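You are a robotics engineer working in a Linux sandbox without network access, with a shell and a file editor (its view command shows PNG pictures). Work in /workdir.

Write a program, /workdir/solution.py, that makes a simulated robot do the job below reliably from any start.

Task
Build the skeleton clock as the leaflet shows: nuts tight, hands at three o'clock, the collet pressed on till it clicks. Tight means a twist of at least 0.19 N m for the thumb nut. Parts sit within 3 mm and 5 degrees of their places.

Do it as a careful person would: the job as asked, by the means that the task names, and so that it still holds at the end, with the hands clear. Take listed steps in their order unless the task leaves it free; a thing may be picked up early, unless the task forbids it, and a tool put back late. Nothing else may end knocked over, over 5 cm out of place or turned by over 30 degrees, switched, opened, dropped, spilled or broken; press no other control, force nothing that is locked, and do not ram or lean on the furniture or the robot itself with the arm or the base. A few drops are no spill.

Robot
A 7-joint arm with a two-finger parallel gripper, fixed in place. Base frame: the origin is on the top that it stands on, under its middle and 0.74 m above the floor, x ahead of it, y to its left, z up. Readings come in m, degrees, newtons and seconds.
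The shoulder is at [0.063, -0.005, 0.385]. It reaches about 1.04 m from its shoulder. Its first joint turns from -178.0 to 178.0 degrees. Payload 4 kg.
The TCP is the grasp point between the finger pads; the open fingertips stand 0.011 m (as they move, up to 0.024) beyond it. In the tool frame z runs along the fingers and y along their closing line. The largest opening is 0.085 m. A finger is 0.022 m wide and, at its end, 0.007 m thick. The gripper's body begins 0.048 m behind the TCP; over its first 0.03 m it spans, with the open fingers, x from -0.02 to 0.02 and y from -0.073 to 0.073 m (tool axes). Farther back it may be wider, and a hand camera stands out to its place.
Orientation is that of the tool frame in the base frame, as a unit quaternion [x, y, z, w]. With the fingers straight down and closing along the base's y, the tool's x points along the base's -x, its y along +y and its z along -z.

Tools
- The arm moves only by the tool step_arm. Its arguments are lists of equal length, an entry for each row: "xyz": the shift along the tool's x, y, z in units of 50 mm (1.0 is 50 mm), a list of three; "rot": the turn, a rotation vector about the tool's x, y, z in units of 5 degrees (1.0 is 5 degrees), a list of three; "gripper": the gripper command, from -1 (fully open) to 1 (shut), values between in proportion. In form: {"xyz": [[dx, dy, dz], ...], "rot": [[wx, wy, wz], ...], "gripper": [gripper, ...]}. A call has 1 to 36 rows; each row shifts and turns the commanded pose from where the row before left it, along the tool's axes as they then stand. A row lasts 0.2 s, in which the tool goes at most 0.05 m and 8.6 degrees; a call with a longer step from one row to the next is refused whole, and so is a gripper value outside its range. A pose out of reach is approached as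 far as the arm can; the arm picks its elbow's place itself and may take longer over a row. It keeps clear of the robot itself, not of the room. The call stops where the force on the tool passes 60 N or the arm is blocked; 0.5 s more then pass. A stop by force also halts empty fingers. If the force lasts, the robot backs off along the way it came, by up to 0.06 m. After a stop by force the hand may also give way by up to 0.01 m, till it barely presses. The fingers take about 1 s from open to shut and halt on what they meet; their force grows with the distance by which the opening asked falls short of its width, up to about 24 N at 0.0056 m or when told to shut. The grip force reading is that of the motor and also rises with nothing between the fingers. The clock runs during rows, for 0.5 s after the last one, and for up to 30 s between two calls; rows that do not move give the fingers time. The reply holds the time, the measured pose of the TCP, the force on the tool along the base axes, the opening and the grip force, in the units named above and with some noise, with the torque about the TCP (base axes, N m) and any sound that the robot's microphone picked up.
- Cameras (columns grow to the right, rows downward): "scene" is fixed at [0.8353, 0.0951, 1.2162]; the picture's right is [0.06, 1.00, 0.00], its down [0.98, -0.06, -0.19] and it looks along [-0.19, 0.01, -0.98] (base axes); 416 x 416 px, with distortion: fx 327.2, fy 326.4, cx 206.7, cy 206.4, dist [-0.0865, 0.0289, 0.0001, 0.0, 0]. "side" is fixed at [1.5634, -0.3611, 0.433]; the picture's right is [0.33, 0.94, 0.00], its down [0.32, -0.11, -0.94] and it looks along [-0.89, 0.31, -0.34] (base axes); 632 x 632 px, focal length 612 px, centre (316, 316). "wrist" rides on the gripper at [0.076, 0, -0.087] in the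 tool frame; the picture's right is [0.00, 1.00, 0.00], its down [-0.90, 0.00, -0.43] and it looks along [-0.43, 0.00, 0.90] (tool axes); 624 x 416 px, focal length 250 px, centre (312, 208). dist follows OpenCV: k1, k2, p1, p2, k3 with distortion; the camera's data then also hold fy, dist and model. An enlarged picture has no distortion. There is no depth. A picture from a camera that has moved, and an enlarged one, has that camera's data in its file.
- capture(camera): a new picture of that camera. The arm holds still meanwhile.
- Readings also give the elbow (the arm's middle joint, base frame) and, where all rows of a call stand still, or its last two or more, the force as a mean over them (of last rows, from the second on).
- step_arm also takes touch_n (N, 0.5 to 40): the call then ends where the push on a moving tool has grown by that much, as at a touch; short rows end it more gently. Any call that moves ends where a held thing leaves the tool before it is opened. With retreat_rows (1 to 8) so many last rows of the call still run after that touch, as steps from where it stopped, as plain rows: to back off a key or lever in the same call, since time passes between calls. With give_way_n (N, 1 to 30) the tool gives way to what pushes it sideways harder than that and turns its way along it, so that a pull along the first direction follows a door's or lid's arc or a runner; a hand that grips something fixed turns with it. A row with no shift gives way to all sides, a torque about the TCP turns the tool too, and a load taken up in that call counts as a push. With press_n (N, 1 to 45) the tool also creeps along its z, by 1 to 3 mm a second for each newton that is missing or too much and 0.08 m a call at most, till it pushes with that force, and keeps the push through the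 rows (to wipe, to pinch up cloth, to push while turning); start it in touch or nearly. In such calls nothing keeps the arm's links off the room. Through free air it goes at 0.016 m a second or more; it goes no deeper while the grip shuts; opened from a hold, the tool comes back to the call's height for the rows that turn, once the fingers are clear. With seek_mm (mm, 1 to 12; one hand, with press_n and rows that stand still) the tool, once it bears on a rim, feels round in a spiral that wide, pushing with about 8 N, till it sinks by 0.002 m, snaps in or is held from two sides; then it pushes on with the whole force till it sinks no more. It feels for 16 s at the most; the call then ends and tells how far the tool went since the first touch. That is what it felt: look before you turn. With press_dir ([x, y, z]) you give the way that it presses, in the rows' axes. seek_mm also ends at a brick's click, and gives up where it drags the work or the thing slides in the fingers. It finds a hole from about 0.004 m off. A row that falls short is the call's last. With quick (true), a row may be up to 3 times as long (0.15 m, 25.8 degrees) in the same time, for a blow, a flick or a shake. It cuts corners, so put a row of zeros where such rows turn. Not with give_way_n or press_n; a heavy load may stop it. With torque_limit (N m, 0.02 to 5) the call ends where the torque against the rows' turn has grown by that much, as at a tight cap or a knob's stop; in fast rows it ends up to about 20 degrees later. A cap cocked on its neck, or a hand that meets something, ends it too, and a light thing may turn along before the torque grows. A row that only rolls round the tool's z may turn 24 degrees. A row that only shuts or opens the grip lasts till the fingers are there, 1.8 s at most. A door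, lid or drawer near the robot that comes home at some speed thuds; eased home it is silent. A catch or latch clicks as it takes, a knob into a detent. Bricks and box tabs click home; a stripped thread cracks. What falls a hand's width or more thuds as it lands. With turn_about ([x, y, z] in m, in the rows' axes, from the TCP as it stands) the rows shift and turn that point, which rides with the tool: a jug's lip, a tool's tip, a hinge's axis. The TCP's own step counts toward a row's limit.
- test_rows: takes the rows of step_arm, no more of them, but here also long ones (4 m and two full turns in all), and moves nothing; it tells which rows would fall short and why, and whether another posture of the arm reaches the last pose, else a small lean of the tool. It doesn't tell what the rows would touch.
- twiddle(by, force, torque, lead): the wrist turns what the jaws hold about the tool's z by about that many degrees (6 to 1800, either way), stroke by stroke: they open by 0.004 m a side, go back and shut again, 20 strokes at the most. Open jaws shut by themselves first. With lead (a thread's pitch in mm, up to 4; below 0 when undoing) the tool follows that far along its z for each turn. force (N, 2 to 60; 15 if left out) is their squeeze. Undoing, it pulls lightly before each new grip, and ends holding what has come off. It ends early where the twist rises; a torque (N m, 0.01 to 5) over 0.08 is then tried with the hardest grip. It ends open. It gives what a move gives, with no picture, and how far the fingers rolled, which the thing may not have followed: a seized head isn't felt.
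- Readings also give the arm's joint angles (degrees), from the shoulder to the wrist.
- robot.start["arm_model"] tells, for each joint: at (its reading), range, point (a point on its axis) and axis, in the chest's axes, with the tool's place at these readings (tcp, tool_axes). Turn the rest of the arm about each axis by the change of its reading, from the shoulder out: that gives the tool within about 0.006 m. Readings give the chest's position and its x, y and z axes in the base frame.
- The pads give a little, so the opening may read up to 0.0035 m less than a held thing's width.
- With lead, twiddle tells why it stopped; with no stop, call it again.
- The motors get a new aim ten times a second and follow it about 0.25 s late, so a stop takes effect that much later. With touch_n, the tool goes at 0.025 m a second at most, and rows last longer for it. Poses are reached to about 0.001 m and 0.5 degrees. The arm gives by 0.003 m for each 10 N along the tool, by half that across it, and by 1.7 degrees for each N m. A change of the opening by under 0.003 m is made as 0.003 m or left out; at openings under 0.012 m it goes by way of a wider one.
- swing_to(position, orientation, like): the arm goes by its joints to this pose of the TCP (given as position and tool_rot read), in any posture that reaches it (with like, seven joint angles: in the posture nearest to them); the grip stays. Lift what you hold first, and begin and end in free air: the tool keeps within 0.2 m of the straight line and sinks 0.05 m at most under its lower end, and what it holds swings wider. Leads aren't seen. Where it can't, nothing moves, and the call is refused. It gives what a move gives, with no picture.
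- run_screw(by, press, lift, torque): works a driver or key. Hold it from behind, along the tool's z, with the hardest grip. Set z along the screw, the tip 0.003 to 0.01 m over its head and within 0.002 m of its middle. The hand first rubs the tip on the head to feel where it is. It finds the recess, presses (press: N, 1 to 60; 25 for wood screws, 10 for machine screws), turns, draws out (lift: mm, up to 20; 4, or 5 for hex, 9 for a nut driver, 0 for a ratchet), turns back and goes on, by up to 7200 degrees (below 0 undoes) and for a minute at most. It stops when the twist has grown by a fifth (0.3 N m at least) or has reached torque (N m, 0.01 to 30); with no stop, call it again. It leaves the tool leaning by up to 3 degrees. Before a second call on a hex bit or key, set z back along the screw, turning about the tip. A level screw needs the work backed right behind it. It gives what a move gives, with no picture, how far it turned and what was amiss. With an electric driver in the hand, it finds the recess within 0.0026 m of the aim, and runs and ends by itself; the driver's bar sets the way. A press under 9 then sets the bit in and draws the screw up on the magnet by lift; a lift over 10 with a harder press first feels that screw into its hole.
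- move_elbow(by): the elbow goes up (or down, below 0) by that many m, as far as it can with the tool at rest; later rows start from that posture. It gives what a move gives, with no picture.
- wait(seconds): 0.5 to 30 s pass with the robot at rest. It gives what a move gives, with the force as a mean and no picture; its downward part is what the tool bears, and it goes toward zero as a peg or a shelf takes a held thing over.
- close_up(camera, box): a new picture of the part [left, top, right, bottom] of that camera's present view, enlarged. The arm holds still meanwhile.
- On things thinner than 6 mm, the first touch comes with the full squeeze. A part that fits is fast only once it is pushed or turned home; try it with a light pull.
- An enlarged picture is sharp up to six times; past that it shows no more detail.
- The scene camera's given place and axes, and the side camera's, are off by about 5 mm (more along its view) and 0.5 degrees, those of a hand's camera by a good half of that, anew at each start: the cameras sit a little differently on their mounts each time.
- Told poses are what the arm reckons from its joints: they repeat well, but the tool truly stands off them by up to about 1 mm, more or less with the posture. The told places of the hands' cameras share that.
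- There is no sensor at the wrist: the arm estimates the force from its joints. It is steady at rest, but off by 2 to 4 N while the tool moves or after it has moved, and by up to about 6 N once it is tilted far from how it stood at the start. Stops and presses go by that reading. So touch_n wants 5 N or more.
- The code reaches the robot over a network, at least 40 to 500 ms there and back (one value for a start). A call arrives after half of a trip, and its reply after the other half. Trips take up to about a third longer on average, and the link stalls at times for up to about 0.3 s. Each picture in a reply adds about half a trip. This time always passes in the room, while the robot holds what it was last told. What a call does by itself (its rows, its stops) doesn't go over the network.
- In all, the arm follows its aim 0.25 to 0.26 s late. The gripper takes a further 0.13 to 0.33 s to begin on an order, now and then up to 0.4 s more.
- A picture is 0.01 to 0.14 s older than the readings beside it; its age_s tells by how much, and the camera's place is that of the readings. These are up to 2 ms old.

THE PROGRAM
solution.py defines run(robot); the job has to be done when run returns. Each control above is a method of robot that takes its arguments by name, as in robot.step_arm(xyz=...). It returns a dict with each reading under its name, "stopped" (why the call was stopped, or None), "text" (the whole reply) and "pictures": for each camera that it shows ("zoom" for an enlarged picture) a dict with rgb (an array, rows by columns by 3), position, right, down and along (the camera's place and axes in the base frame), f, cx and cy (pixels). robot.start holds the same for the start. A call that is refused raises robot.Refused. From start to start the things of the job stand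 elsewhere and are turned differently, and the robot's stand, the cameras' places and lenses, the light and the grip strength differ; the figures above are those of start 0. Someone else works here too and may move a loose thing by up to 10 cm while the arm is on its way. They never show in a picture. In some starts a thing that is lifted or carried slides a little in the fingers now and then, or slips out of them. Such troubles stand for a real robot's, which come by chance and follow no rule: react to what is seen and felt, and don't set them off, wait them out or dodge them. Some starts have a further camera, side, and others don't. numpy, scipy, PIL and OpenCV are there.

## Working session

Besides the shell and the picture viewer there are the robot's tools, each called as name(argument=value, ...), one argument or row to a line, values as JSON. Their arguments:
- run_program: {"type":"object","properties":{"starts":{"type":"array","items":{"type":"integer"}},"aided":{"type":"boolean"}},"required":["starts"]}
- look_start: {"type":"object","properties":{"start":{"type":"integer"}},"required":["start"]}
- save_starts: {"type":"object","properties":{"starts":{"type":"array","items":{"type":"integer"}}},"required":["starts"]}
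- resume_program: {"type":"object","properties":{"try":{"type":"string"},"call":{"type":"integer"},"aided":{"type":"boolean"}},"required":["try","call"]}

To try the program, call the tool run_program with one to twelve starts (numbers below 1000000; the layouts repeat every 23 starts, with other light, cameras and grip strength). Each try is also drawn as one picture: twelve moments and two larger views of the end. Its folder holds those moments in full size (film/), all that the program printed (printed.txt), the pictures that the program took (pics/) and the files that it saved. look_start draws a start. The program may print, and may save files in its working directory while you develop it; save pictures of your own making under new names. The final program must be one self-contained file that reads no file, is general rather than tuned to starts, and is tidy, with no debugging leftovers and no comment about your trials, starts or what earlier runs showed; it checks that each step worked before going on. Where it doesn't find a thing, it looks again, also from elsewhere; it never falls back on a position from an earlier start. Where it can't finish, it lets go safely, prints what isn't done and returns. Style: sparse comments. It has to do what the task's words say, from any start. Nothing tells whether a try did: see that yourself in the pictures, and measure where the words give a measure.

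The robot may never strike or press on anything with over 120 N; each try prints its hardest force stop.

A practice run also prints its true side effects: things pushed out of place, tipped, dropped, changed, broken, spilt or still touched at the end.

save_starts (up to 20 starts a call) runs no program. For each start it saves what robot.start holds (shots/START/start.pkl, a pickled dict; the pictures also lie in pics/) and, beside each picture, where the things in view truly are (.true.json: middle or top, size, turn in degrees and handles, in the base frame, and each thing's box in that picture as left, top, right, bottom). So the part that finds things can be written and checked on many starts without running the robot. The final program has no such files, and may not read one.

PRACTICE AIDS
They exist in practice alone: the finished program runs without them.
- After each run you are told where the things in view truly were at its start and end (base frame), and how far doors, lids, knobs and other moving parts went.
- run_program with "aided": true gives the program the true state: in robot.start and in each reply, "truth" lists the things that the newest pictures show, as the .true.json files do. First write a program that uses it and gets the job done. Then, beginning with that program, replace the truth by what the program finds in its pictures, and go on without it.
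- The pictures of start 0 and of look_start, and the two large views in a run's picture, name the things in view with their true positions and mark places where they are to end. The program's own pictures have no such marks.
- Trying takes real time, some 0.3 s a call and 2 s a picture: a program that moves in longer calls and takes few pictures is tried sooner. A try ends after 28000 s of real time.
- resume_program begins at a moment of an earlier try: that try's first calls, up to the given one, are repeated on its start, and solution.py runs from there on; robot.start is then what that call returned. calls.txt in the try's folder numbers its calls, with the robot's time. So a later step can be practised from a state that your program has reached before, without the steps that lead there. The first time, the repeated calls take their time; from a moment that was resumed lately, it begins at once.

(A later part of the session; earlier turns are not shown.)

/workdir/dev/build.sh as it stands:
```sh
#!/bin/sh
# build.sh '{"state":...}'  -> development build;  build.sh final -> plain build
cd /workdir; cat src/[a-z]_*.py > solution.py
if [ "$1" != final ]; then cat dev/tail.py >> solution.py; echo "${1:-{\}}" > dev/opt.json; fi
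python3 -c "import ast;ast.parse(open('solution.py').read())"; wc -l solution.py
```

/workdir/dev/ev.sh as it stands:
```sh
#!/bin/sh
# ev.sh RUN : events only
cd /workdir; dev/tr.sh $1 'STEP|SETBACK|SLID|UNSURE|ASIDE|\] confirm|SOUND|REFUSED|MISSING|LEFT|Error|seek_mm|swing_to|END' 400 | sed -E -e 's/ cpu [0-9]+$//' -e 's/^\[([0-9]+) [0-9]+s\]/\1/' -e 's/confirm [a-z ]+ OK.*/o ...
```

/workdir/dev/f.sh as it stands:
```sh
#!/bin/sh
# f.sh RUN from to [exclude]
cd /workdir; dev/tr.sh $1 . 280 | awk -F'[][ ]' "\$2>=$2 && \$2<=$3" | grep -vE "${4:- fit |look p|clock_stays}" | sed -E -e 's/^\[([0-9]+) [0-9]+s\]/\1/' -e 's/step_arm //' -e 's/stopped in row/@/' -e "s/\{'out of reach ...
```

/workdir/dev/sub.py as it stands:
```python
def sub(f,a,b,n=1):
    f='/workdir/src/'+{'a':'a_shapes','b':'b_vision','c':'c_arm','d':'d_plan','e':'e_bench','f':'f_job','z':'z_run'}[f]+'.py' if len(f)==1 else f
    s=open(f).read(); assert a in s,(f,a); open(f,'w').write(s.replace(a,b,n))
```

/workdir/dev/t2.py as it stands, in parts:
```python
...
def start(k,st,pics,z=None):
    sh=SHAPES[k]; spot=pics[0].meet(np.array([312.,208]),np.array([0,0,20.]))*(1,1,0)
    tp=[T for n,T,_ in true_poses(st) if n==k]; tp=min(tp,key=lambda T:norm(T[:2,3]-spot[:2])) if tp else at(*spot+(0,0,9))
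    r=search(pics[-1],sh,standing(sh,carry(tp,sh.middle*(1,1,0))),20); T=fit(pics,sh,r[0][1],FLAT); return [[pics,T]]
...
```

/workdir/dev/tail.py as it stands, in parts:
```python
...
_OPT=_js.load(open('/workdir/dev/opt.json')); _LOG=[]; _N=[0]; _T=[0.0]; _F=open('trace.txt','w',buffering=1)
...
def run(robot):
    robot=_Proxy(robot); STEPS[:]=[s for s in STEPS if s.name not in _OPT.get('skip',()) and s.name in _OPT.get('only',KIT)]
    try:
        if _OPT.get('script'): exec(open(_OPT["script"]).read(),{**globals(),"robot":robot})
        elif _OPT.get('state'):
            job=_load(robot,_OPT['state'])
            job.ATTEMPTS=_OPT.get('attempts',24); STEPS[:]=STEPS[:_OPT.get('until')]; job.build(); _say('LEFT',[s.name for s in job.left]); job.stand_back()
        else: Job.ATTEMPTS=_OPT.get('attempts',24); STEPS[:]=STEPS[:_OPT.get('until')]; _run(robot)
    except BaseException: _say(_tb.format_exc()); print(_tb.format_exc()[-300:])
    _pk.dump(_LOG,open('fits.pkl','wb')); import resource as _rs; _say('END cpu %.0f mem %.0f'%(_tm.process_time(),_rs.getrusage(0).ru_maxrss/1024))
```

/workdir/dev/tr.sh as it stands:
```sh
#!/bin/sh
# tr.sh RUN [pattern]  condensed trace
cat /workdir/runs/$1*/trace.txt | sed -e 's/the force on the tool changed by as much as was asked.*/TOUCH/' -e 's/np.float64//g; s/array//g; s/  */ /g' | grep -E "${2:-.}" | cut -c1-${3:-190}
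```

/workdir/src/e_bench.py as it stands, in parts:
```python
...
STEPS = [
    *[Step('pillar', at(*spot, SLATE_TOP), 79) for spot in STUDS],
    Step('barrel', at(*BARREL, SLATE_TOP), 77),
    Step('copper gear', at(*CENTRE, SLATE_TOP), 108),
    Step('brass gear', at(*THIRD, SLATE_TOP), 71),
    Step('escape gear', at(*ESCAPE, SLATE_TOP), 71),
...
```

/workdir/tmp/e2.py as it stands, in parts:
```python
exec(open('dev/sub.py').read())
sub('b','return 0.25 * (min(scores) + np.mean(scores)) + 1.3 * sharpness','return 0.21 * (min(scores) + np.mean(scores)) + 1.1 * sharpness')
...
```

View /workdir/tmp/m.png

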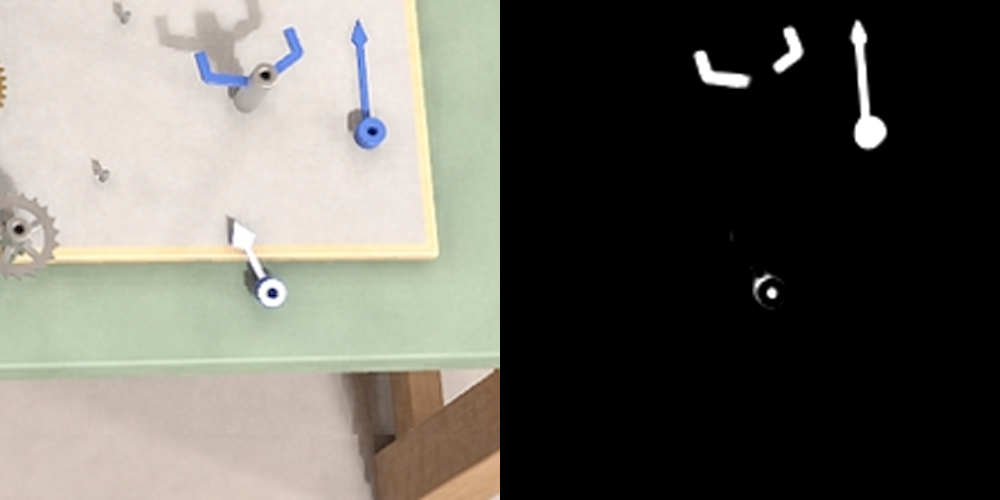

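```bash
cd /workdir && python3 - <<'EOF'
exec(open('dev/sub.py').read())
sub('dev/tail.py',"""    try:
        if _OPT.get('script')""","""    if 'nuts' in _OPT:
        _k=int(abs(robot.start['position'][0])*1e4)%4; _nuts=[s for s in STEPS if s.name=='nut']; _drop=[id(s) for s in (_nuts[_k:]+_nuts[:_k])[_OPT['nuts']:]]; STEPS[:]=[s for s in STEPS if id(s) not in _drop]
    try:
        if _OPT.get('script')""")
EOF
dev/build.sh '{"attempts":10,"nuts":1}'
```

```text
2145 solution.py
```

run_program(
  starts=[8,9,16,19,20,22,27,6],
)

```text
start 8: the program ran to its end; ended at 876 s after 372 calls; force stops 0; side effects: none; picture: runs/029_start8/film.png
truly, at the start (base frame, m): slate clock back middle [0.543, -0.04, 0.054], turned 47.0 degrees; clock pillar middle [0.284, -0.131, 0.033], turned 45.0 degrees; clock pillar middle [0.364, -0.169, 0.033], turned 85.0 degrees; clock pillar middle [0.309, -0.066, 0.033], turned 75.0 degrees; clock pillar middle [0.391, -0.336, 0.033], turned 23.0 degrees; spring barrel middle [0.593, 0.164, 0.033], turned 45.0 degrees; large copper gear middle [0.66, 0.097, 0.033], turned 45.0 degrees; small brass gear middle [0.807, 0.156, 0.033], turned -138.0 degrees; steel escape gear middle [0.925, 0.25, 0.024], turned 52.0 degrees; pallet anchor middle [0.757, 0.113, 0.033], turned 45.0 degrees; pierced clock plate middle [0.258, -0.255, 0.023], turned 45.0 degrees; clock bell middle [0.349, -0.391, 0.023], turned 45.0 degrees; chapter ring middle [0.714, 0.248, 0.015], turned 45.0 degrees; hour hand middle [0.864, 0.073, 0.014], turned 132.0 degrees; minute hand middle [0.857, 0.176, 0.014], turned 45.0 degrees; thumb nut middle [0.39, -0.237, 0.015], turned -135.0 degrees
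truly, at the end (base frame, m): slate clock back middle [0.543, -0.04, 0.054], turned 47.0 degrees; clock pillar middle [0.667, -0.077, 0.04], turned 77.0 degrees; clock pillar middle [0.543, 0.038, 0.04], turned 133.0 degrees; clock pillar middle [0.464, -0.047, 0.04], turned 92.0 degrees; clock pillar middle [0.589, -0.162, 0.04], turned 40.0 degrees; spring barrel middle [0.602, -0.095, 0.04], turned 33.0 degrees; large copper gear middle [0.569, -0.065, 0.04], turned 47.0 degrees; small brass gear middle [0.563, -0.027, 0.04], turned -157.0 degrees; steel escape gear middle [0.529, -0.028, 0.04], turned 30.0 degrees; pallet anchor middle [0.509, -0.01, 0.04], turned 47.0 degrees; pierced clock plate middle [0.565, -0.062, 0.066], turned 47.0 degrees; clock bell middle [0.466, 0.03, 0.05], turned 107.0 degrees; chapter ring middle [0.569, -0.065, 0.074], turned 47.0 degrees; hour hand middle [0.58, -0.054, 0.084], turned -43.0 degrees; minute hand middle [0.55, -0.047, 0.093], turned 47.0 degrees; thumb nut middle [0.39, -0.237, 0.015], turned -135.0 degrees

start 9: the program ran to its end; ended at 954 s after 391 calls; force stops 0; side effects: none; picture: runs/029_start9/film.png
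truly, at the start (base frame, m): slate clock back middle [0.524, -0.111, 0.054], turned 45.0 degrees; clock pillar middle [0.169, -0.143, 0.024], turned 82.0 degrees; clock pillar middle [0.333, -0.251, 0.033], turned 45.0 degrees; clock pillar middle [0.301, -0.175, 0.033], turned -27.0 degrees; clock pillar middle [0.376, -0.209, 0.033], turned 45.0 degrees; spring barrel middle [0.61, 0.102, 0.033], turned 48.0 degrees; large copper gear middle [0.68, 0.039, 0.033], turned 48.0 degrees; small brass gear middle [0.741, -0.029, 0.033], turned 48.0 degrees; steel escape gear middle [0.729, -0.14, 0.024], turned 171.0 degrees; pallet anchor middle [0.775, 0.035, 0.033], turned 90.0 degrees; pierced clock plate middle [0.258, -0.326, 0.023], turned 45.0 degrees; clock bell middle [0.349, -0.462, 0.023], turned 45.0 degrees; chapter ring middle [0.727, 0.192, 0.015], turned 48.0 degrees; hour hand middle [0.869, 0.003, 0.014], turned -95.0 degrees; minute hand middle [0.873, 0.128, 0.014], turned 48.0 degrees; thumb nut middle [0.39, -0.308, 0.015], turned -135.0 degrees
truly, at the end (base frame, m): slate clock back middle [0.524, -0.111, 0.054], turned 45.0 degrees; clock pillar middle [0.646, -0.153, 0.04], turned 142.0 degrees; clock pillar middle [0.564, -0.235, 0.04], turned 44.0 degrees; clock pillar middle [0.528, -0.032, 0.04], turned 18.0 degrees; clock pillar middle [0.445, -0.114, 0.04], turned 75.0 degrees; spring barrel middle [0.58, -0.168, 0.04], turned 14.0 degrees; large copper gear middle [0.549, -0.138, 0.04], turned 44.0 degrees; small brass gear middle [0.545, -0.099, 0.04], turned 15.0 degrees; steel escape gear middle [0.511, -0.098, 0.04], turned -173.0 degrees; pallet anchor middle [0.492, -0.079, 0.04], turned 44.0 degrees; pierced clock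 plate middle [0.546, -0.133, 0.066], turned 45.0 degrees; clock bell middle [0.451, -0.037, 0.05], turned 104.0 degrees; chapter ring middle [0.549, -0.137, 0.074], turned 45.0 degrees; hour hand middle [0.56, -0.126, 0.084], turned -45.0 degrees; minute hand middle [0.531, -0.118, 0.094], turned 45.0 degrees; thumb nut middle [0.39, -0.308, 0.015], turned -135.0 degrees

start 16: the program ran to its end; ended at 938 s after 391 calls; force stops 0; side effects: none; picture: runs/029_start16/film.png
truly, at the start (base frame, m): slate clock back middle [0.514, -0.041, 0.054], turned 47.0 degrees; clock pillar middle [0.284, -0.099, 0.033], turned 30.0 degrees; clock pillar middle [0.426, -0.262, 0.033], turned 30.0 degrees; clock pillar middle [0.177, -0.059, 0.024], turned -153.0 degrees; clock pillar middle [0.383, -0.186, 0.033], turned -89.0 degrees; spring barrel middle [0.593, 0.164, 0.033], turned 45.0 degrees; large copper gear middle [0.66, 0.097, 0.033], turned 45.0 degrees; small brass gear middle [0.716, 0.026, 0.033], turned 45.0 degrees; steel escape gear middle [0.918, 0.221, 0.024], turned 65.0 degrees; pallet anchor middle [0.757, 0.113, 0.033], turned 45.0 degrees; pierced clock plate middle [0.258, -0.255, 0.023], turned 45.0 degrees; clock bell middle [0.349, -0.391, 0.023], turned 45.0 degrees; chapter ring middle [0.739, 0.267, 0.015], turned 36.0 degrees; hour hand middle [0.814, 0.07, 0.014], turned 64.0 degrees; minute hand middle [0.857, 0.176, 0.014], turned 45.0 degrees; thumb nut middle [0.39, -0.237, 0.015], turned -135.0 degrees
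truly, at the end (base frame, m): slate clock back middle [0.514, -0.041, 0.054], turned 47.0 degrees; clock pillar middle [0.515, 0.038, 0.04], turned 77.0 degrees; clock pillar middle [0.559, -0.162, 0.04], turned 32.0 degrees; clock pillar middle [0.638, -0.078, 0.04], turned -110.0 degrees; clock pillar middle [0.435, -0.047, 0.04], turned -87.0 degrees; spring barrel middle [0.573, -0.096, 0.04], turned 32.0 degrees; large copper gear middle [0.541, -0.066, 0.04], turned 47.0 degrees; small brass gear middle [0.535, -0.028, 0.04], turned 16.0 degrees; steel escape gear middle [0.501, -0.028, 0.04], turned 47.0 degrees; pallet anchor middle [0.658, -0.15, 0.013], turned -104.0 degrees; pierced clock plate middle [0.258, -0.255, 0.023], turned 45.0 degrees; clock bell middle [0.349, -0.391, 0.023], turned 45.0 degrees; chapter ring middle [0.739, 0.267, 0.015], turned 36.0 degrees; hour hand middle [0.814, 0.07, 0.014], turned 64.0 degrees; minute hand middle [0.857, 0.176, 0.014], turned 45.0 degrees; thumb nut middle [0.39, -0.237, 0.015], turned -135.0 degrees
Not done: anchor, plate, bell, nut, ring, hour hand, minute hand, collet

start 19: the program ran to its end; ended at 848 s after 327 calls; force stops 0; side effects: none; picture: runs/029_start19/film.png
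truly, at the start (base frame, m): slate clock back middle [0.494, -0.057, 0.054], turned 45.0 degrees; clock pillar middle [0.171, -0.118, 0.024], turned -89.0 degrees; clock pillar middle [0.386, -0.337, 0.033], turned -161.0 degrees; clock pillar middle [0.291, -0.094, 0.033], turned -13.0 degrees; clock pillar middle [0.37, -0.133, 0.033], turned 46.0 degrees; spring barrel middle [0.593, 0.164, 0.033], turned 45.0 degrees; large copper gear middle [0.677, 0.093, 0.033], turned -169.0 degrees; small brass gear middle [0.738, 0.016, 0.033], turned 47.0 degrees; steel escape gear middle [0.956, 0.212, 0.024], turned -143.0 degrees; pallet anchor middle [0.757, 0.111, 0.033], turned 137.0 degrees; pierced clock plate middle [0.254, -0.252, 0.023], turned 46.0 degrees; clock bell middle [0.346, -0.387, 0.023], turned 46.0 degrees; chapter ring middle [0.714, 0.247, 0.015], turned 45.0 degrees; hour hand middle [0.867, 0.062, 0.014], turned -63.0 degrees; minute hand middle [0.857, 0.176, 0.014], turned 45.0 degrees; thumb nut middle [0.386, -0.232, 0.015], turned -134.0 degrees
truly, at the end (base frame, m): slate clock back middle [0.494, -0.057, 0.054], turned 45.0 degrees; clock pillar middle [0.617, -0.098, 0.04], turned -44.0 degrees; clock pillar middle [0.535, -0.18, 0.04], turned -146.0 degrees; clock pillar middle [0.497, 0.021, 0.04], turned 32.0 degrees; clock pillar middle [0.415, -0.06, 0.04], turned 75.0 degrees; spring barrel middle [0.551, -0.114, 0.04], turned 14.0 degrees; large copper gear middle [0.52, -0.083, 0.04], turned -171.0 degrees; small brass gear middle [0.515, -0.045, 0.04], turned 15.0 degrees; steel escape gear middle [0.481, -0.044, 0.04], turned -158.0 degrees; pallet anchor middle [0.462, -0.025, 0.04], turned 44.0 degrees; pierced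 clock plate middle [0.516, -0.079, 0.066], turned 45.0 degrees; clock bell middle [0.421, 0.016, 0.05], turned 106.0 degrees; chapter ring middle [0.52, -0.083, 0.074], turned 45.0 degrees; hour hand middle [0.867, 0.062, 0.014], turned -63.0 degrees; minute hand middle [0.857, 0.176, 0.014], turned 45.0 degrees; thumb nut middle [0.386, -0.232, 0.015], turned -134.0 degrees
Not done: hour hand, minute hand, collet

start 20: the program ran to its end; ended at 1009 s after 366 calls; force stops 0; side effects: none; picture: runs/029_start20/film.png
truly, at the start (base frame, m): slate clock back middle [0.544, -0.076, 0.054], turned 44.0 degrees; clock pillar middle [0.161, -0.228, 0.024], turned 52.0 degrees; clock pillar middle [0.314, -0.245, 0.033], turned 149.0 degrees; clock pillar middle [0.203, -0.128, 0.024], turned 38.0 degrees; clock pillar middle [0.392, -0.252, 0.033], turned -23.0 degrees; spring barrel middle [0.593, 0.093, 0.033], turned 45.0 degrees; large copper gear middle [0.658, 0.003, 0.033], turned -147.0 degrees; small brass gear middle [0.716, -0.045, 0.033], turned 45.0 degrees; steel escape gear middle [0.852, 0.039, 0.033], turned -10.0 degrees; pallet anchor middle [0.77, 0.086, 0.033], turned 62.0 degrees; pierced clock plate middle [0.258, -0.326, 0.023], turned 45.0 degrees; clock bell middle [0.349, -0.462, 0.023], turned 45.0 degrees; chapter ring middle [0.714, 0.177, 0.015], turned 45.0 degrees; hour hand middle [0.851, -0.054, 0.005], turned -114.0 degrees; minute hand middle [0.857, 0.105, 0.014], turned 45.0 degrees; thumb nut middle [0.397, -0.325, 0.015], turned -34.0 degrees
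truly, at the end (base frame, m): slate clock back middle [0.544, -0.076, 0.054], turned 44.0 degrees; clock pillar middle [0.666, -0.119, 0.04], turned 125.0 degrees; clock pillar middle [0.549, 0.003, 0.04], turned 177.0 degrees; clock pillar middle [0.582, -0.2, 0.04], turned 37.0 degrees; clock pillar middle [0.466, -0.077, 0.04], turned -10.0 degrees; spring barrel middle [0.599, -0.134, 0.04], turned 13.0 degrees; large copper gear middle [0.57, -0.102, 0.04], turned -142.0 degrees; small brass gear middle [0.566, -0.063, 0.04], turned 14.0 degrees; steel escape gear middle [0.532, -0.062, 0.04], turned 0.0 degrees; pallet anchor middle [0.513, -0.043, 0.04], turned 43.0 degrees; pierced clock plate middle [0.565, -0.098, 0.066], turned 44.0 degrees; clock bell middle [0.472, -0.001, 0.05], turned 104.0 degrees; chapter ring middle [0.569, -0.102, 0.074], turned 45.0 degrees; hour hand middle [0.581, -0.091, 0.084], turned -46.0 degrees; minute hand middle [0.551, -0.083, 0.093], turned 44.0 degrees; thumb nut middle [0.397, -0.325, 0.015], turned -34.0 degrees

start 22: the program ran to its end; ended at 2032 s after 801 calls; force stops 0; side effects: none; picture: runs/029_start22/film.png
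truly, at the start (base frame, m): slate clock back middle [0.535, -0.016, 0.054], turned 43.0 degrees; clock pillar middle [0.234, -0.063, 0.024], turned 57.0 degrees; clock pillar middle [0.4, -0.279, 0.033], turned 114.0 degrees; clock pillar middle [0.333, -0.026, 0.033], turned -67.0 degrees; clock pillar middle [0.411, -0.142, 0.033], turned 148.0 degrees; spring barrel middle [0.628, 0.199, 0.033], turned 45.0 degrees; large copper gear middle [0.695, 0.132, 0.033], turned 45.0 degrees; small brass gear middle [0.752, 0.062, 0.033], turned 45.0 degrees; steel escape gear middle [0.681, 0.023, 0.024], turned -43.0 degrees; pallet anchor middle [0.78, 0.169, 0.033], turned 47.0 degrees; pierced clock plate middle [0.293, -0.22, 0.023], turned 45.0 degrees; clock bell middle [0.384, -0.356, 0.023], turned 45.0 degrees; chapter ring middle [0.753, 0.327, 0.015], turned 43.0 degrees; hour hand middle [0.897, 0.064, 0.005], turned 111.0 degrees; minute hand middle [0.892, 0.211, 0.014], turned 45.0 degrees; thumb nut middle [0.441, -0.209, 0.015], turned 2.0 degrees
truly, at the end (base frame, m): slate clock back middle [0.535, -0.016, 0.054], turned 43.0 degrees; clock pillar middle [0.657, -0.062, 0.04], turned 55.0 degrees; clock pillar middle [0.571, -0.14, 0.04], turned 126.0 degrees; clock pillar middle [0.542, 0.063, 0.04], turned -69.0 degrees; clock pillar middle [0.456, -0.015, 0.04], turned 146.0 degrees; spring barrel middle [0.59, -0.075, 0.04], turned 43.0 degrees; large copper gear middle [0.56, -0.042, 0.04], turned 28.0 degrees; small brass gear middle [0.557, -0.004, 0.04], turned 13.0 degrees; steel escape gear middle [0.523, -0.002, 0.04], turned -16.0 degrees; pallet anchor middle [0.504, 0.018, 0.04], turned 43.0 degrees; pierced clock plate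 middle [0.557, -0.039, 0.066], turned 43.0 degrees; clock bell middle [0.465, 0.06, 0.05], turned 88.0 degrees; chapter ring middle [0.56, -0.043, 0.074], turned 43.0 degrees; hour hand middle [0.571, -0.032, 0.084], turned -47.0 degrees; minute hand middle [0.542, -0.023, 0.093], turned 43.0 degrees; thumb nut middle [0.441, -0.209, 0.015], turned 2.0 degrees

start 27: the program ran to its end; ended at 1982 s after 796 calls; force stops 0; side effects: none; picture: runs/029_start27/film.png
truly, at the start (base frame, m): slate clock back middle [0.516, -0.058, 0.054], turned -141.0 degrees; clock pillar middle [0.247, -0.082, 0.033], turned 135.0 degrees; clock pillar middle [0.36, -0.22, 0.033], turned 90.0 degrees; clock pillar middle [0.265, -0.054, 0.033], turned 98.0 degrees; clock pillar middle [0.322, -0.104, 0.033], turned -109.0 degrees; spring barrel middle [0.573, 0.198, 0.033], turned 48.0 degrees; large copper gear middle [0.644, 0.135, 0.033], turned 48.0 degrees; small brass gear middle [0.7, 0.056, 0.033], turned 98.0 degrees; steel escape gear middle [0.696, -0.051, 0.024], turned 146.0 degrees; pallet anchor middle [0.787, 0.194, 0.033], turned -174.0 degrees; pierced clock plate middle [0.216, -0.234, 0.023], turned 45.0 degrees; clock bell middle [0.306, -0.37, 0.023], turned 45.0 degrees; chapter ring middle [0.69, 0.288, 0.015], turned 48.0 degrees; hour hand middle [0.874, 0.155, 0.014], turned -30.0 degrees; minute hand middle [0.836, 0.224, 0.014], turned 48.0 degrees; thumb nut middle [0.383, -0.252, 0.015], turned 139.0 degrees
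truly, at the end (base frame, m): slate clock back middle [0.514, -0.059, 0.054], turned -140.0 degrees; clock pillar middle [0.395, -0.008, 0.04], turned 145.0 degrees; clock pillar middle [0.505, -0.137, 0.04], turned 101.0 degrees; clock pillar middle [0.484, 0.067, 0.04], turned 84.0 degrees; clock pillar middle [0.593, -0.063, 0.04], turned -85.0 degrees; spring barrel middle [0.462, 0.002, 0.04], turned 41.0 degrees; large copper gear middle [0.491, -0.031, 0.04], turned 40.0 degrees; small brass gear middle [0.492, -0.071, 0.04], turned 52.0 degrees; steel escape gear middle [0.526, -0.073, 0.04], turned 169.0 degrees; pallet anchor middle [0.544, -0.094, 0.04], turned -140.0 degrees; pierced clock plate middle [0.493, -0.036, 0.066], turned -140.0 degrees; clock bell middle [0.581, -0.138, 0.05], turned 61.0 degrees; chapter ring middle [0.491, -0.032, 0.074], turned -140.0 degrees; hour hand middle [0.479, -0.042, 0.084], turned 130.0 degrees; minute hand middle [0.508, -0.052, 0.093], turned -140.0 degrees; thumb nut middle [0.383, -0.252, 0.015], turned 139.0 degrees
Not done: collet

start 6: the program ran to its end; ended at 997 s after 363 calls; force stops 0; side effects: none; picture: runs/029_start6/film.png
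truly, at the start (base frame, m): slate clock back middle [0.453, -0.022, 0.054], turned 45.0 degrees; clock pillar middle [0.183, -0.049, 0.024], turned -30.0 degrees; clock pillar middle [0.268, -0.112, 0.033], turned -178.0 degrees; clock pillar middle [0.291, -0.053, 0.033], turned 45.0 degrees; clock pillar middle [0.31, -0.097, 0.033], turned -16.0 degrees; spring barrel middle [0.557, 0.2, 0.033], turned 45.0 degrees; large copper gear middle [0.654, 0.111, 0.033], turned -51.0 degrees; small brass gear middle [0.751, 0.089, 0.033], turned 75.0 degrees; steel escape gear middle [0.496, 0.123, 0.024], turned -133.0 degrees; pallet anchor middle [0.728, 0.194, 0.033], turned -155.0 degrees; pierced clock plate middle [0.223, -0.22, 0.023], turned 45.0 degrees; clock bell middle [0.313, -0.356, 0.023], turned 45.0 degrees; chapter ring middle [0.668, 0.308, 0.015], turned 149.0 degrees; hour hand middle [0.855, 0.124, 0.014], turned 135.0 degrees; minute hand middle [0.821, 0.211, 0.014], turned 45.0 degrees; thumb nut middle [0.351, -0.177, 0.015], turned 41.0 degrees
truly, at the end (base frame, m): slate clock back middle [0.454, -0.022, 0.054], turned 45.0 degrees; clock pillar middle [0.578, -0.063, 0.04], turned -30.0 degrees; clock pillar middle [0.495, -0.145, 0.04], turned -178.0 degrees; clock pillar middle [0.375, -0.025, 0.04], turned 45.0 degrees; clock pillar middle [0.456, 0.056, 0.04], turned 29.0 degrees; spring barrel middle [0.511, -0.078, 0.04], turned 31.0 degrees; large copper gear middle [0.48, -0.048, 0.04], turned -56.0 degrees; small brass gear middle [0.475, -0.009, 0.04], turned 57.0 degrees; steel escape gear middle [0.44, -0.01, 0.04], turned -130.0 degrees; pallet anchor middle [0.421, 0.01, 0.04], turned 45.0 degrees; pierced clock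 plate middle [0.476, -0.044, 0.066], turned 45.0 degrees; clock bell middle [0.379, 0.05, 0.05], turned 120.0 degrees; chapter ring middle [0.479, -0.048, 0.074], turned 46.0 degrees; hour hand middle [0.491, -0.037, 0.084], turned -44.0 degrees; minute hand middle [0.461, -0.029, 0.093], turned 45.0 degrees; thumb nut middle [0.351, -0.177, 0.015], turned 41.0 degrees
```

```bash
cd /workdir; for s in 8 9 16 19 20 22 27 6; do echo "== $s"; bash dev/ev.sh 029_start$s 150 | cut -c1-2200; done
```

```text
== 8
pil pil pil pil bar cop bra esc anc pla bel nut rin hou min 341 collet;369 SOUND snap ok;372 END cpu 206 mem 398;
== 9
pil pil pil pil bar cop bra esc anc pla bel 241 nut;266 confirm nut NOT [-0.4 1.6 3.1] yaw 139.0 lean 0.2;nut rin hou min 360 collet;388 SOUND snap ok;391 END cpu 231 mem 374;
== 16
pil pil pil 81 pillar;pil bar cop bra esc 202 anchor;209 swing_to 0 {'position': [0.5989878973016041, 0.0330461277972994, 0.38], 'like': [3.5084952824332816, 35, 0, 60, 0, 85, 0], 'orientation': [0.99953;218 !anchor slipped out;218 anchor;222 ASIDE;237 anchor;241 ASIDE;255 anchor;259 ASIDE;276 anchor;280 ASIDE;293 anchor;297 ASIDE;313 anchor;317 ASIDE;336 anchor;340 ASIDE;354 anchor;358 ASIDE;372 anchor;376 ASIDE;391 END cpu 362 mem 386;
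== 19
pil pil pil pil bar cop bra 160 escape gear;162 ASIDE;171 gauged escape gear [-2.3 0.2 2.9] [-0.3 0.4 0.3] 0.67 SLID ;esc anc pla bel nut rin 306 hour hand;308 !no way to take the hour hand;308 hour hand;310 !no way to take the hour hand;310 hour hand;312 !no way to take the hour hand;312 hour hand;314 !no way to take the hour hand;314 hour hand;316 !no way to take the hour hand;316 hour hand;318 !no way to take the hour hand;318 hour hand;320 !no way to take the hour hand;320 hour hand;322 !no way to take the hour hand;322 hour hand;324 !no way to take the hour hand;324 hour hand;326 !no way to take the hour hand;327 END cpu 220 mem 385;
== 20
pil pil pil pil bar cop bra esc anc pla bel nut rin hou min 336 collet;363 SOUND snap ok;366 END cpu 191 mem 380;
== 22
0 pillar;10 MISSING ['tray', 'tray'];34 MISSING ['tray', 'tray'];38 !pillar is not where it was;42 !pillar is not where it was;52 MISSING ['tray', 'tray'];52 MISSING ['pillar', 'pillar'];52 MISSING ['pillar', 'pillar'];54 !pillar is not where it was;59 !nut is not where it was;61 !pillar is not where it was;63 !pillar is not where it was;65 !nut is not where it was;67 !nut is not where it was;71 !collet is not where it was;73 !pillar is not where it was;83 MISSING ['tray', 'tray'];83 MISSING ['pillar', 'pillar', 'pillar', 'pillar'];83 MISSING ['pillar', 'pillar', 'pillar', 'pillar'];85 !nut is not where it was;87 !nut is not where it was;89 !nut is not where it was;93 !collet is not where it was;95 !pillar is not where it was;99 !pillar is not where it was;103 !that is the collet;105 !pillar is not where it was;107 !pillar is not where it was;117 MISSING ['tray', 'tray'];117 MISSING ['pillar'];117 MISSING ['pillar'];121 !pillar is not where it was;123 !nut is not where it was;125 !pillar is not where it was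;127 !nut is not where it was;129 !pillar is not where it was;131 !nut is not where it was;133 !pillar is not where it was;135 !pillar is not where it was;139 !collet is not where it was;141 !pillar is not where it was;145 !pillar is not where it was;147 !pillar is not where it was;149 !pillar is not where it was;151 !pillar is not where it was;153 !pillar is not where it was;155 MISSING ['pillar', 'pillar', 'pillar', 'pillar'];157 MISSING ['pillar', 'pillar', 'pillar'];159 !pillar is not where it was;161 MISSING ['pillar'] ok;182 pillar;184 !that is the nut;186 MISSING ['pillar'];190 !that is the nut;201 MISSING ['tray', 'tray'];201 MISSING ['pillar', 'pillar', 'nut'];201 MISSING ['pillar', 'pillar'];204 !pillar is not where it was;206 !nut is not where it was;208 !collet is not where it was;218 !pillar is not where it was;228 MISSING ['tray', 'tray'];228 MISSING ['pillar', 'pillar', 'pillar', 'nut'];228 MISSING ['pillar', 'pillar', 'pillar'];230 !nut is not where it was;232 !collet is not where it was;240 !nut is not where it was;242 !pillar is not where it was;246 !that is the collet;248 !pillar is not where it was;258 MISSING ['tray', 'tray'];258 MISSING [
== 27
pil pil 63 pillar;81 SEEK;83 SEEK;85 SEEK;86 !pillar did not go down;86 pillar held;100 gauged pillar [ 1.9 0.1 16.4] [ 0.1 5.8 -0. ] 0.86 SLID ;102 gauged pillar [ 1.2 -0.2 2.1] [-0.3 -5.6 0.1] 1.06 SLID  ok;pil bar cop bra esc anc pla 244 bell;256 !bell slipped out;bel 276 nut;301 confirm nut NOT [-1.3 -0.2 -1.3] yaw -8.3 lean 0.5;nut rin hou 375 minute hand;399 SEEK ok;403 collet;422 gauged collet [0.6 0.4 5. ] [-0.1 -3.7 -0. ] 0.87 SLID ;429 SEEK;441 confirm collet NOT [ 5.3 -1.3 2.3] yaw -165.9 lean 0.8;441 collet;458 !collet is not where it was;460 MISSING ['collet'];470 MISSING ['collet'];474 !collet is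 not where it was;478 !collet is not where it was;480 !collet is not where it was;485 !collet is not where it was;489 !collet is not where it was;495 !collet is not where it was;498 !collet is not where it was;509 MISSING ['collet'];513 !collet is not where it was;515 !collet is not where it was;517 !collet is not where it was;521 !collet is not where it was;525 ASIDE;528 !views of the collet disagree;528 collet;532 !collet is not where it was;539 !collet is not where it was;549 MISSING ['collet'];549 MISSING ['collet'];553 !collet is not where it was;555 !collet is not where it was;557 !collet is not where it was;561 ASIDE;563 !views of the collet disagree;563 collet;567 !collet is not where it was;569 MISSING ['collet'];580 MISSING ['collet'];585 !collet is not where it was;589 !collet is not where it was;591 !collet is not where it was;595 !that is the nut;599 !no way to take the collet;599 collet;603 !collet is not where it was;609 !collet is not where it was;619 MISSING ['collet'];622 !collet is not where it was;624 !that is the nut;626 !collet is not where it was;630 !no way to take the collet;630 collet;634 !no way to take the collet;634 collet;638 !collet is not where it was;645 !that is the nut;647 !that is the nut;651 !collet is not where it was;662 MISSING ['collet'];662 MISSING ['collet'];664 !collet is not where it was;666 !that is the nut;670 !no way to take the collet;670 collet;674 !that is the nut;676 !that is the nut;680 !collet is not where it was;682 MISSING ['collet'];692 MISSING ['collet'];692 MISSING ['collet'];694 !collet is not wher
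== 6
pil 42 pillar;52 gauged pillar [ 0.7 -0.1 1.4] [-0. -0.2 0. ] 0.96 SLID  ok;pil pil bar cop bra esc anc pla 222 bell;238 gauged bell [-0.7 -0. 0.5] [ 0.1 6.2 -0. ] 0.54 SLID ;240 gauged bell [-1.1 -0.1 1.2] [-0.2 2. 0. ] 0.59 SLID  ok;nut rin hou min 338 collet;360 SOUND snap ok;363 END cpu 198 mem 378;
```

```bash
cd /workdir && bash dev/f.sh 029_start16 202 262 'fit |look p' 190
```

```text
202 confirm escape gear OK [-0.7 -0.7 0.2] yaw 1.5 lean 0.4
202 STEP anchor cpu 141
203 move_elbow 0 {'by': 0.2} [472.4 -24.4 105.7] F [-3.3 -1.6 -2. ] w 18.9 [-40 74 -61 145 -42 -78 56] OOR 'row 1'}
204 13 [712.4 39. 142.3] F [-0.7 0. -0.5] w 60.0 [ -16 76 -66 53 -116 -81 128] 
205 identified 1s anchor [751. 119.8 9. ] lean 0 1.08 1
205 grasp 1.5s cost 7.5 [ 9.8 701.3 69.2 -45.5 0. -0. ] -> [ -0.4 415.4 77.1 -33.7 0. -0. ] hold at [ 0. -0. -4.5] 
206 move_elbow 0 {'by': 0.2} [712.5 39.7 142.4] F [ 0. -0.6 -1.8] w 60.0 [ -2 62 -13 54 -168 -65 150] OOR 'row 1'}
207 14 [598.8 33.3 379.7] F [0.6 0.3 0. ] w 59.5 [ -22 43 -56 65 -145 -88 156] 
208 move_elbow 0 {'by': 0.2} [599. 33.4 379.8] F [-0.4 0.7 -1.2] w 59.5 [ -8 35 -23 65 -167 -82 171] OOR 'row 1'}
209 swing_to 0 {'position': [0.5989878973016041, 0.0330461277972994, 0.38], 'like': [3.5084952824332816, 35, 0, 60, 0, 85, 0], 'orientation': [0.9995313241073817, 0.03061261387311329, 1.8744
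210 17 [726.5 194.9 131.9] F [ 0.4 0.1 -0.1] w 59.5 [15 70 -4 37 4 74 -8] 
212 11 [749.8 118.6 105.8] F [ 0.5 -0.3 -1. ] w 31.7 [ 11 72 3 36 -3 72 -44] 
213 grasp 1.2s cost 7.2 [ 9.8 701.7 69.4 -45.5 0. -0. ] -> [ -0.4 415.4 77.1 -33.8 0. -0. ] hold at [-0. 0. -4.5] 
214 3 [751.1 118.9 86.4] F [-0.9 0.5 -1.7] w 18.9 [ 11 74 3 35 -3 71 -44] 
215 5 T [750.8 118.6 69.6] F [ 0. 0.6 -0.2] w 18.9 [ 10 76 3 35 -3 70 -44] 
216 1 [751. 118.7 69.7] F [ 0.1 0.7 -0.1] w 12.0 [ 10 75 3 35 -3 70 -44] 
217 3 [750.4 118.5 91.1] F [-1. 0.7 -1.8] w 12.0 [ 11 74 3 35 -3 71 -44] 
218 16 [731.8 106.4 191. ] F [ 1.1 0.8 -0.6] w 0.0 [ 10 63 3 41 -3 76 -43] @ 4: the held thing left the tool; the commanded pose is now the measured one {'stopped in row 4': 'the held thing 
218 SETBACK the anchor slipped out
218 STEP anchor cpu 146
219 9 [687.4 32.6 142.3] F [-0.1 1.2 -0.4] w 60.5 [ 3 58 0 62 0 60 -24] 
221 10 [735.8 205.3 122.4] F [-0.2 0.5 -0.7] w 60.5 [ 17 73 1 31 -1 76 -36] 
222 identified 23s anchor [742.7 133.2 14.1] lean 90 0.89 2
222 grasp 2.0s cost 131.7 [ 10.9 679.7 34.3 6.1 0. -0. ] -> [-14.6 620.6 26.5 -89.3 -0. -0. ] hold at [ 0. -0. -4.5] ASIDE
223 11 [727. 127.6 93.9] F [-0.5 0.4 -0.3] w 32.3 [ 9 69 -5 46 5 65 4] 
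224 grasp 1.8s cost 130.7 [ 10.9 679.7 34.5 6.2 0. -0. ] -> [-14.6 620.6 26.5 -89.3 -0. -0. ] hold at [-0. -0. -4.5] ASIDE
225 3 [726.9 127.5 76. ] F [ 0.6 -0.5 0.5] w 19.2 [ 9 71 -5 46 5 64 4] 
226 10 T [727.8 128. 35.1] F [0.5 0.5 0.4] w 19.2 [ 9 74 -5 45 5 61 4] 
227 3 [727.4 127.5 34.3] F [ 0.6 0.5 -0.6] w 19.2 [ 9 75 -5 44 5 62 4] 
228 3 [727.2 128. 34.7] F [ 0.6 1. -0.5] w 19.2 [ 9 75 -5 45 5 61 4] 
229 1 [727.4 127.1 34.8] F [ 0.9 0.9 -1.1] w 11.5 [ 9 75 -5 45 5 61 4] 
230 3 [727.3 127.6 56.1] F [ 0.4 0.5 -1.4] w 11.5 [ 9 73 -5 45 5 62 4] 
231 34 [ 661.4 -157.5 62.8] F [-0.1 0.4 -0.8] w 11.5 [ -7 65 18 65 -20 53 -76] 
232 gauged anchor [0.6 0.3 0.1] [ 0.1 -1.4 -0.1] 0.54 
233 3 [ 660.9 -156. 52.3] F [-0.2 0.2 -0.8] w 11.5 [ -5 66 19 65 -20 52 -78] 
234 16 T [ 661.3 -156.9 25.5] F [0.5 0.7 1.7] w 11.5 [ -6 68 18 65 -21 50 -78] @ 10: TOUCH
235 10 T [ 661.6 -156.7 25.4] F [ 0. 1.1 -0.1] w 11.5 [ -6 68 19 64 -21 50 -78] @ 3: TOUCH
235 release at [ 0.7 -158.7 4.9]
236 1 [ 661.6 -156.7 25.3] F [ 0.2 1.1 -0.9] w 19.5 [ -6 68 19 64 -21 50 -78] 
237 8 [ 661.4 -154.7 85. ] F [ 0.3 1.1 -0.7] w 19.5 [ -5 63 20 65 -20 55 -78] 
237 STEP anchor cpu 174
238 14 [ 588.7 -199.6 121.1] F [ 0.1 0.5 -0.2] w 59.5 [-18 52 4 80 -4 48 -20] 
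240 10 [706.7 -77.4 111.3] F [ 0.6 0.3 -0.5] w 59.5 [ -4 63 6 56 -6 61 -34] 
241 identified 7s anchor [ 657. -172.4 6.3] lean 91 0.96 2
241 grasp 4.7s cost 111.8 [-14.6 621. 26.4 90.5 0. -0. ] -> [-14.3 609.2 26.7 0.4 0. -0. ] hold at [ 0. 0. -4.5] ASIDE
242 22 [ 660.8 -157.1 86.2] F [0.8 1. 0.4] w 31.7 [-24 64 -21 65 23 55 77] 
243 grasp 4.7s cost 109.6 [-14.6 621.2 26.3 90.4 0. -0. ] -> [-14.3 609.2 26.8 0.4 0. -0. ] hold at [ 0. 0. -4.5] ASIDE
244 3 [ 661. -157.7 68.1] F [-1.1 0.3 -0.7] w 19.5 [-24 65 -20 65 23 54 77] 
245 10 T [ 661.5 -157.8 26.3] F [0.2 0.8 0.4] w 19.5 [-23 69 -19 64 24 50 76] 
246 1 [ 661.4 -157.8 26.2] F [0.3 0.8 0.3] w 12.0 [-23 69 -19 64 24 50 76] 
247 3 [ 661.1 -157.8 48.3] F [ 0.3 -0.6 -1.1] w 12.0 [-24 67 -20 64 23 52 77] 
248 17 [ 649.6 -150.7 62.2] F [1.8 0.4 0. ] w 12.0 [-14 62 1 70 -1 48 2] 
249 gauged anchor [ 0.4 0.4 -0.5] [ 0.3 0.5 -0.3] 1.00 
250 3 [ 650.3 -150.4 50.6] F [-0.1 0.5 0. ] w 12.0 [-14 64 1 69 -1 48 1] 
251 3 [ 650.2 -150.2 51.4] F [ 1.9 0. -0.4] w 12.0 [-14 64 1 68 -1 49 1] 
252 16 T [ 650.4 -150.9 26.5] F [1. 1.1 1.5] w 12.0 [-14 66 1 68 -1 47 1] @ 9: TOUCH
253 10 T [ 650.4 -151.1 26.3] F [ 0. -0.3 1. ] w 12.0 [-14 66 1 68 -1 46 1] @ 3: TOUCH
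253 release at [ 4.4 -125.3 6.9]
254 1 [ 650.3 -150.8 26.2] F [ 0.1 0. -0.2] w 18.4 [-14 66 1 68 -1 46 1] 
255 8 [ 650.4 -150.5 87.9] F [ 0.2 0.3 -0.8] w 18.4 [-14 60 1 69 -1 52 1] 
255 STEP anchor cpu 192
256 8 [ 623.5 -228.2 122.3] F [ 0.4 0.5 -1.2] w 60.0 [-22 57 1 68 -1 55 9] 
258 10 [663.8 -64.1 113.8] F [-0.1 1. 0.5] w 60.0 [-6 58 2 69 -2 53 -6] 
259 identified 16s anchor [ 634.3 -146.1 6. ] lean 91 0.98 2
259 grasp 2.0s cost 106.5 [-14.3 608.6 26. -0.1 0. -0. ] -> [-14.3 609.2 26.7 0.4 -0. -0. ] hold at [-0. -0. -4.5] ASIDE
260 8 [ 649.9 -151. 86. ] F [ 1.2 1.1 -0.1] w 32.0 [-14 60 1 69 -2 51 2] 
261 grasp 1.2s cost 106.4 [-14.3 608.6 26.1 -0.1 0. -0. ] -> [-14.3 609.2 26.6 0.4 0. -0. ] hold at [-0. -0. -4.5] ASIDE
262 3 [ 649.9 -150.8 67.9] F [ 0.1 -0.4 -0.8] w 18.9 [-14 62 1 69 -2 49 1] 
```

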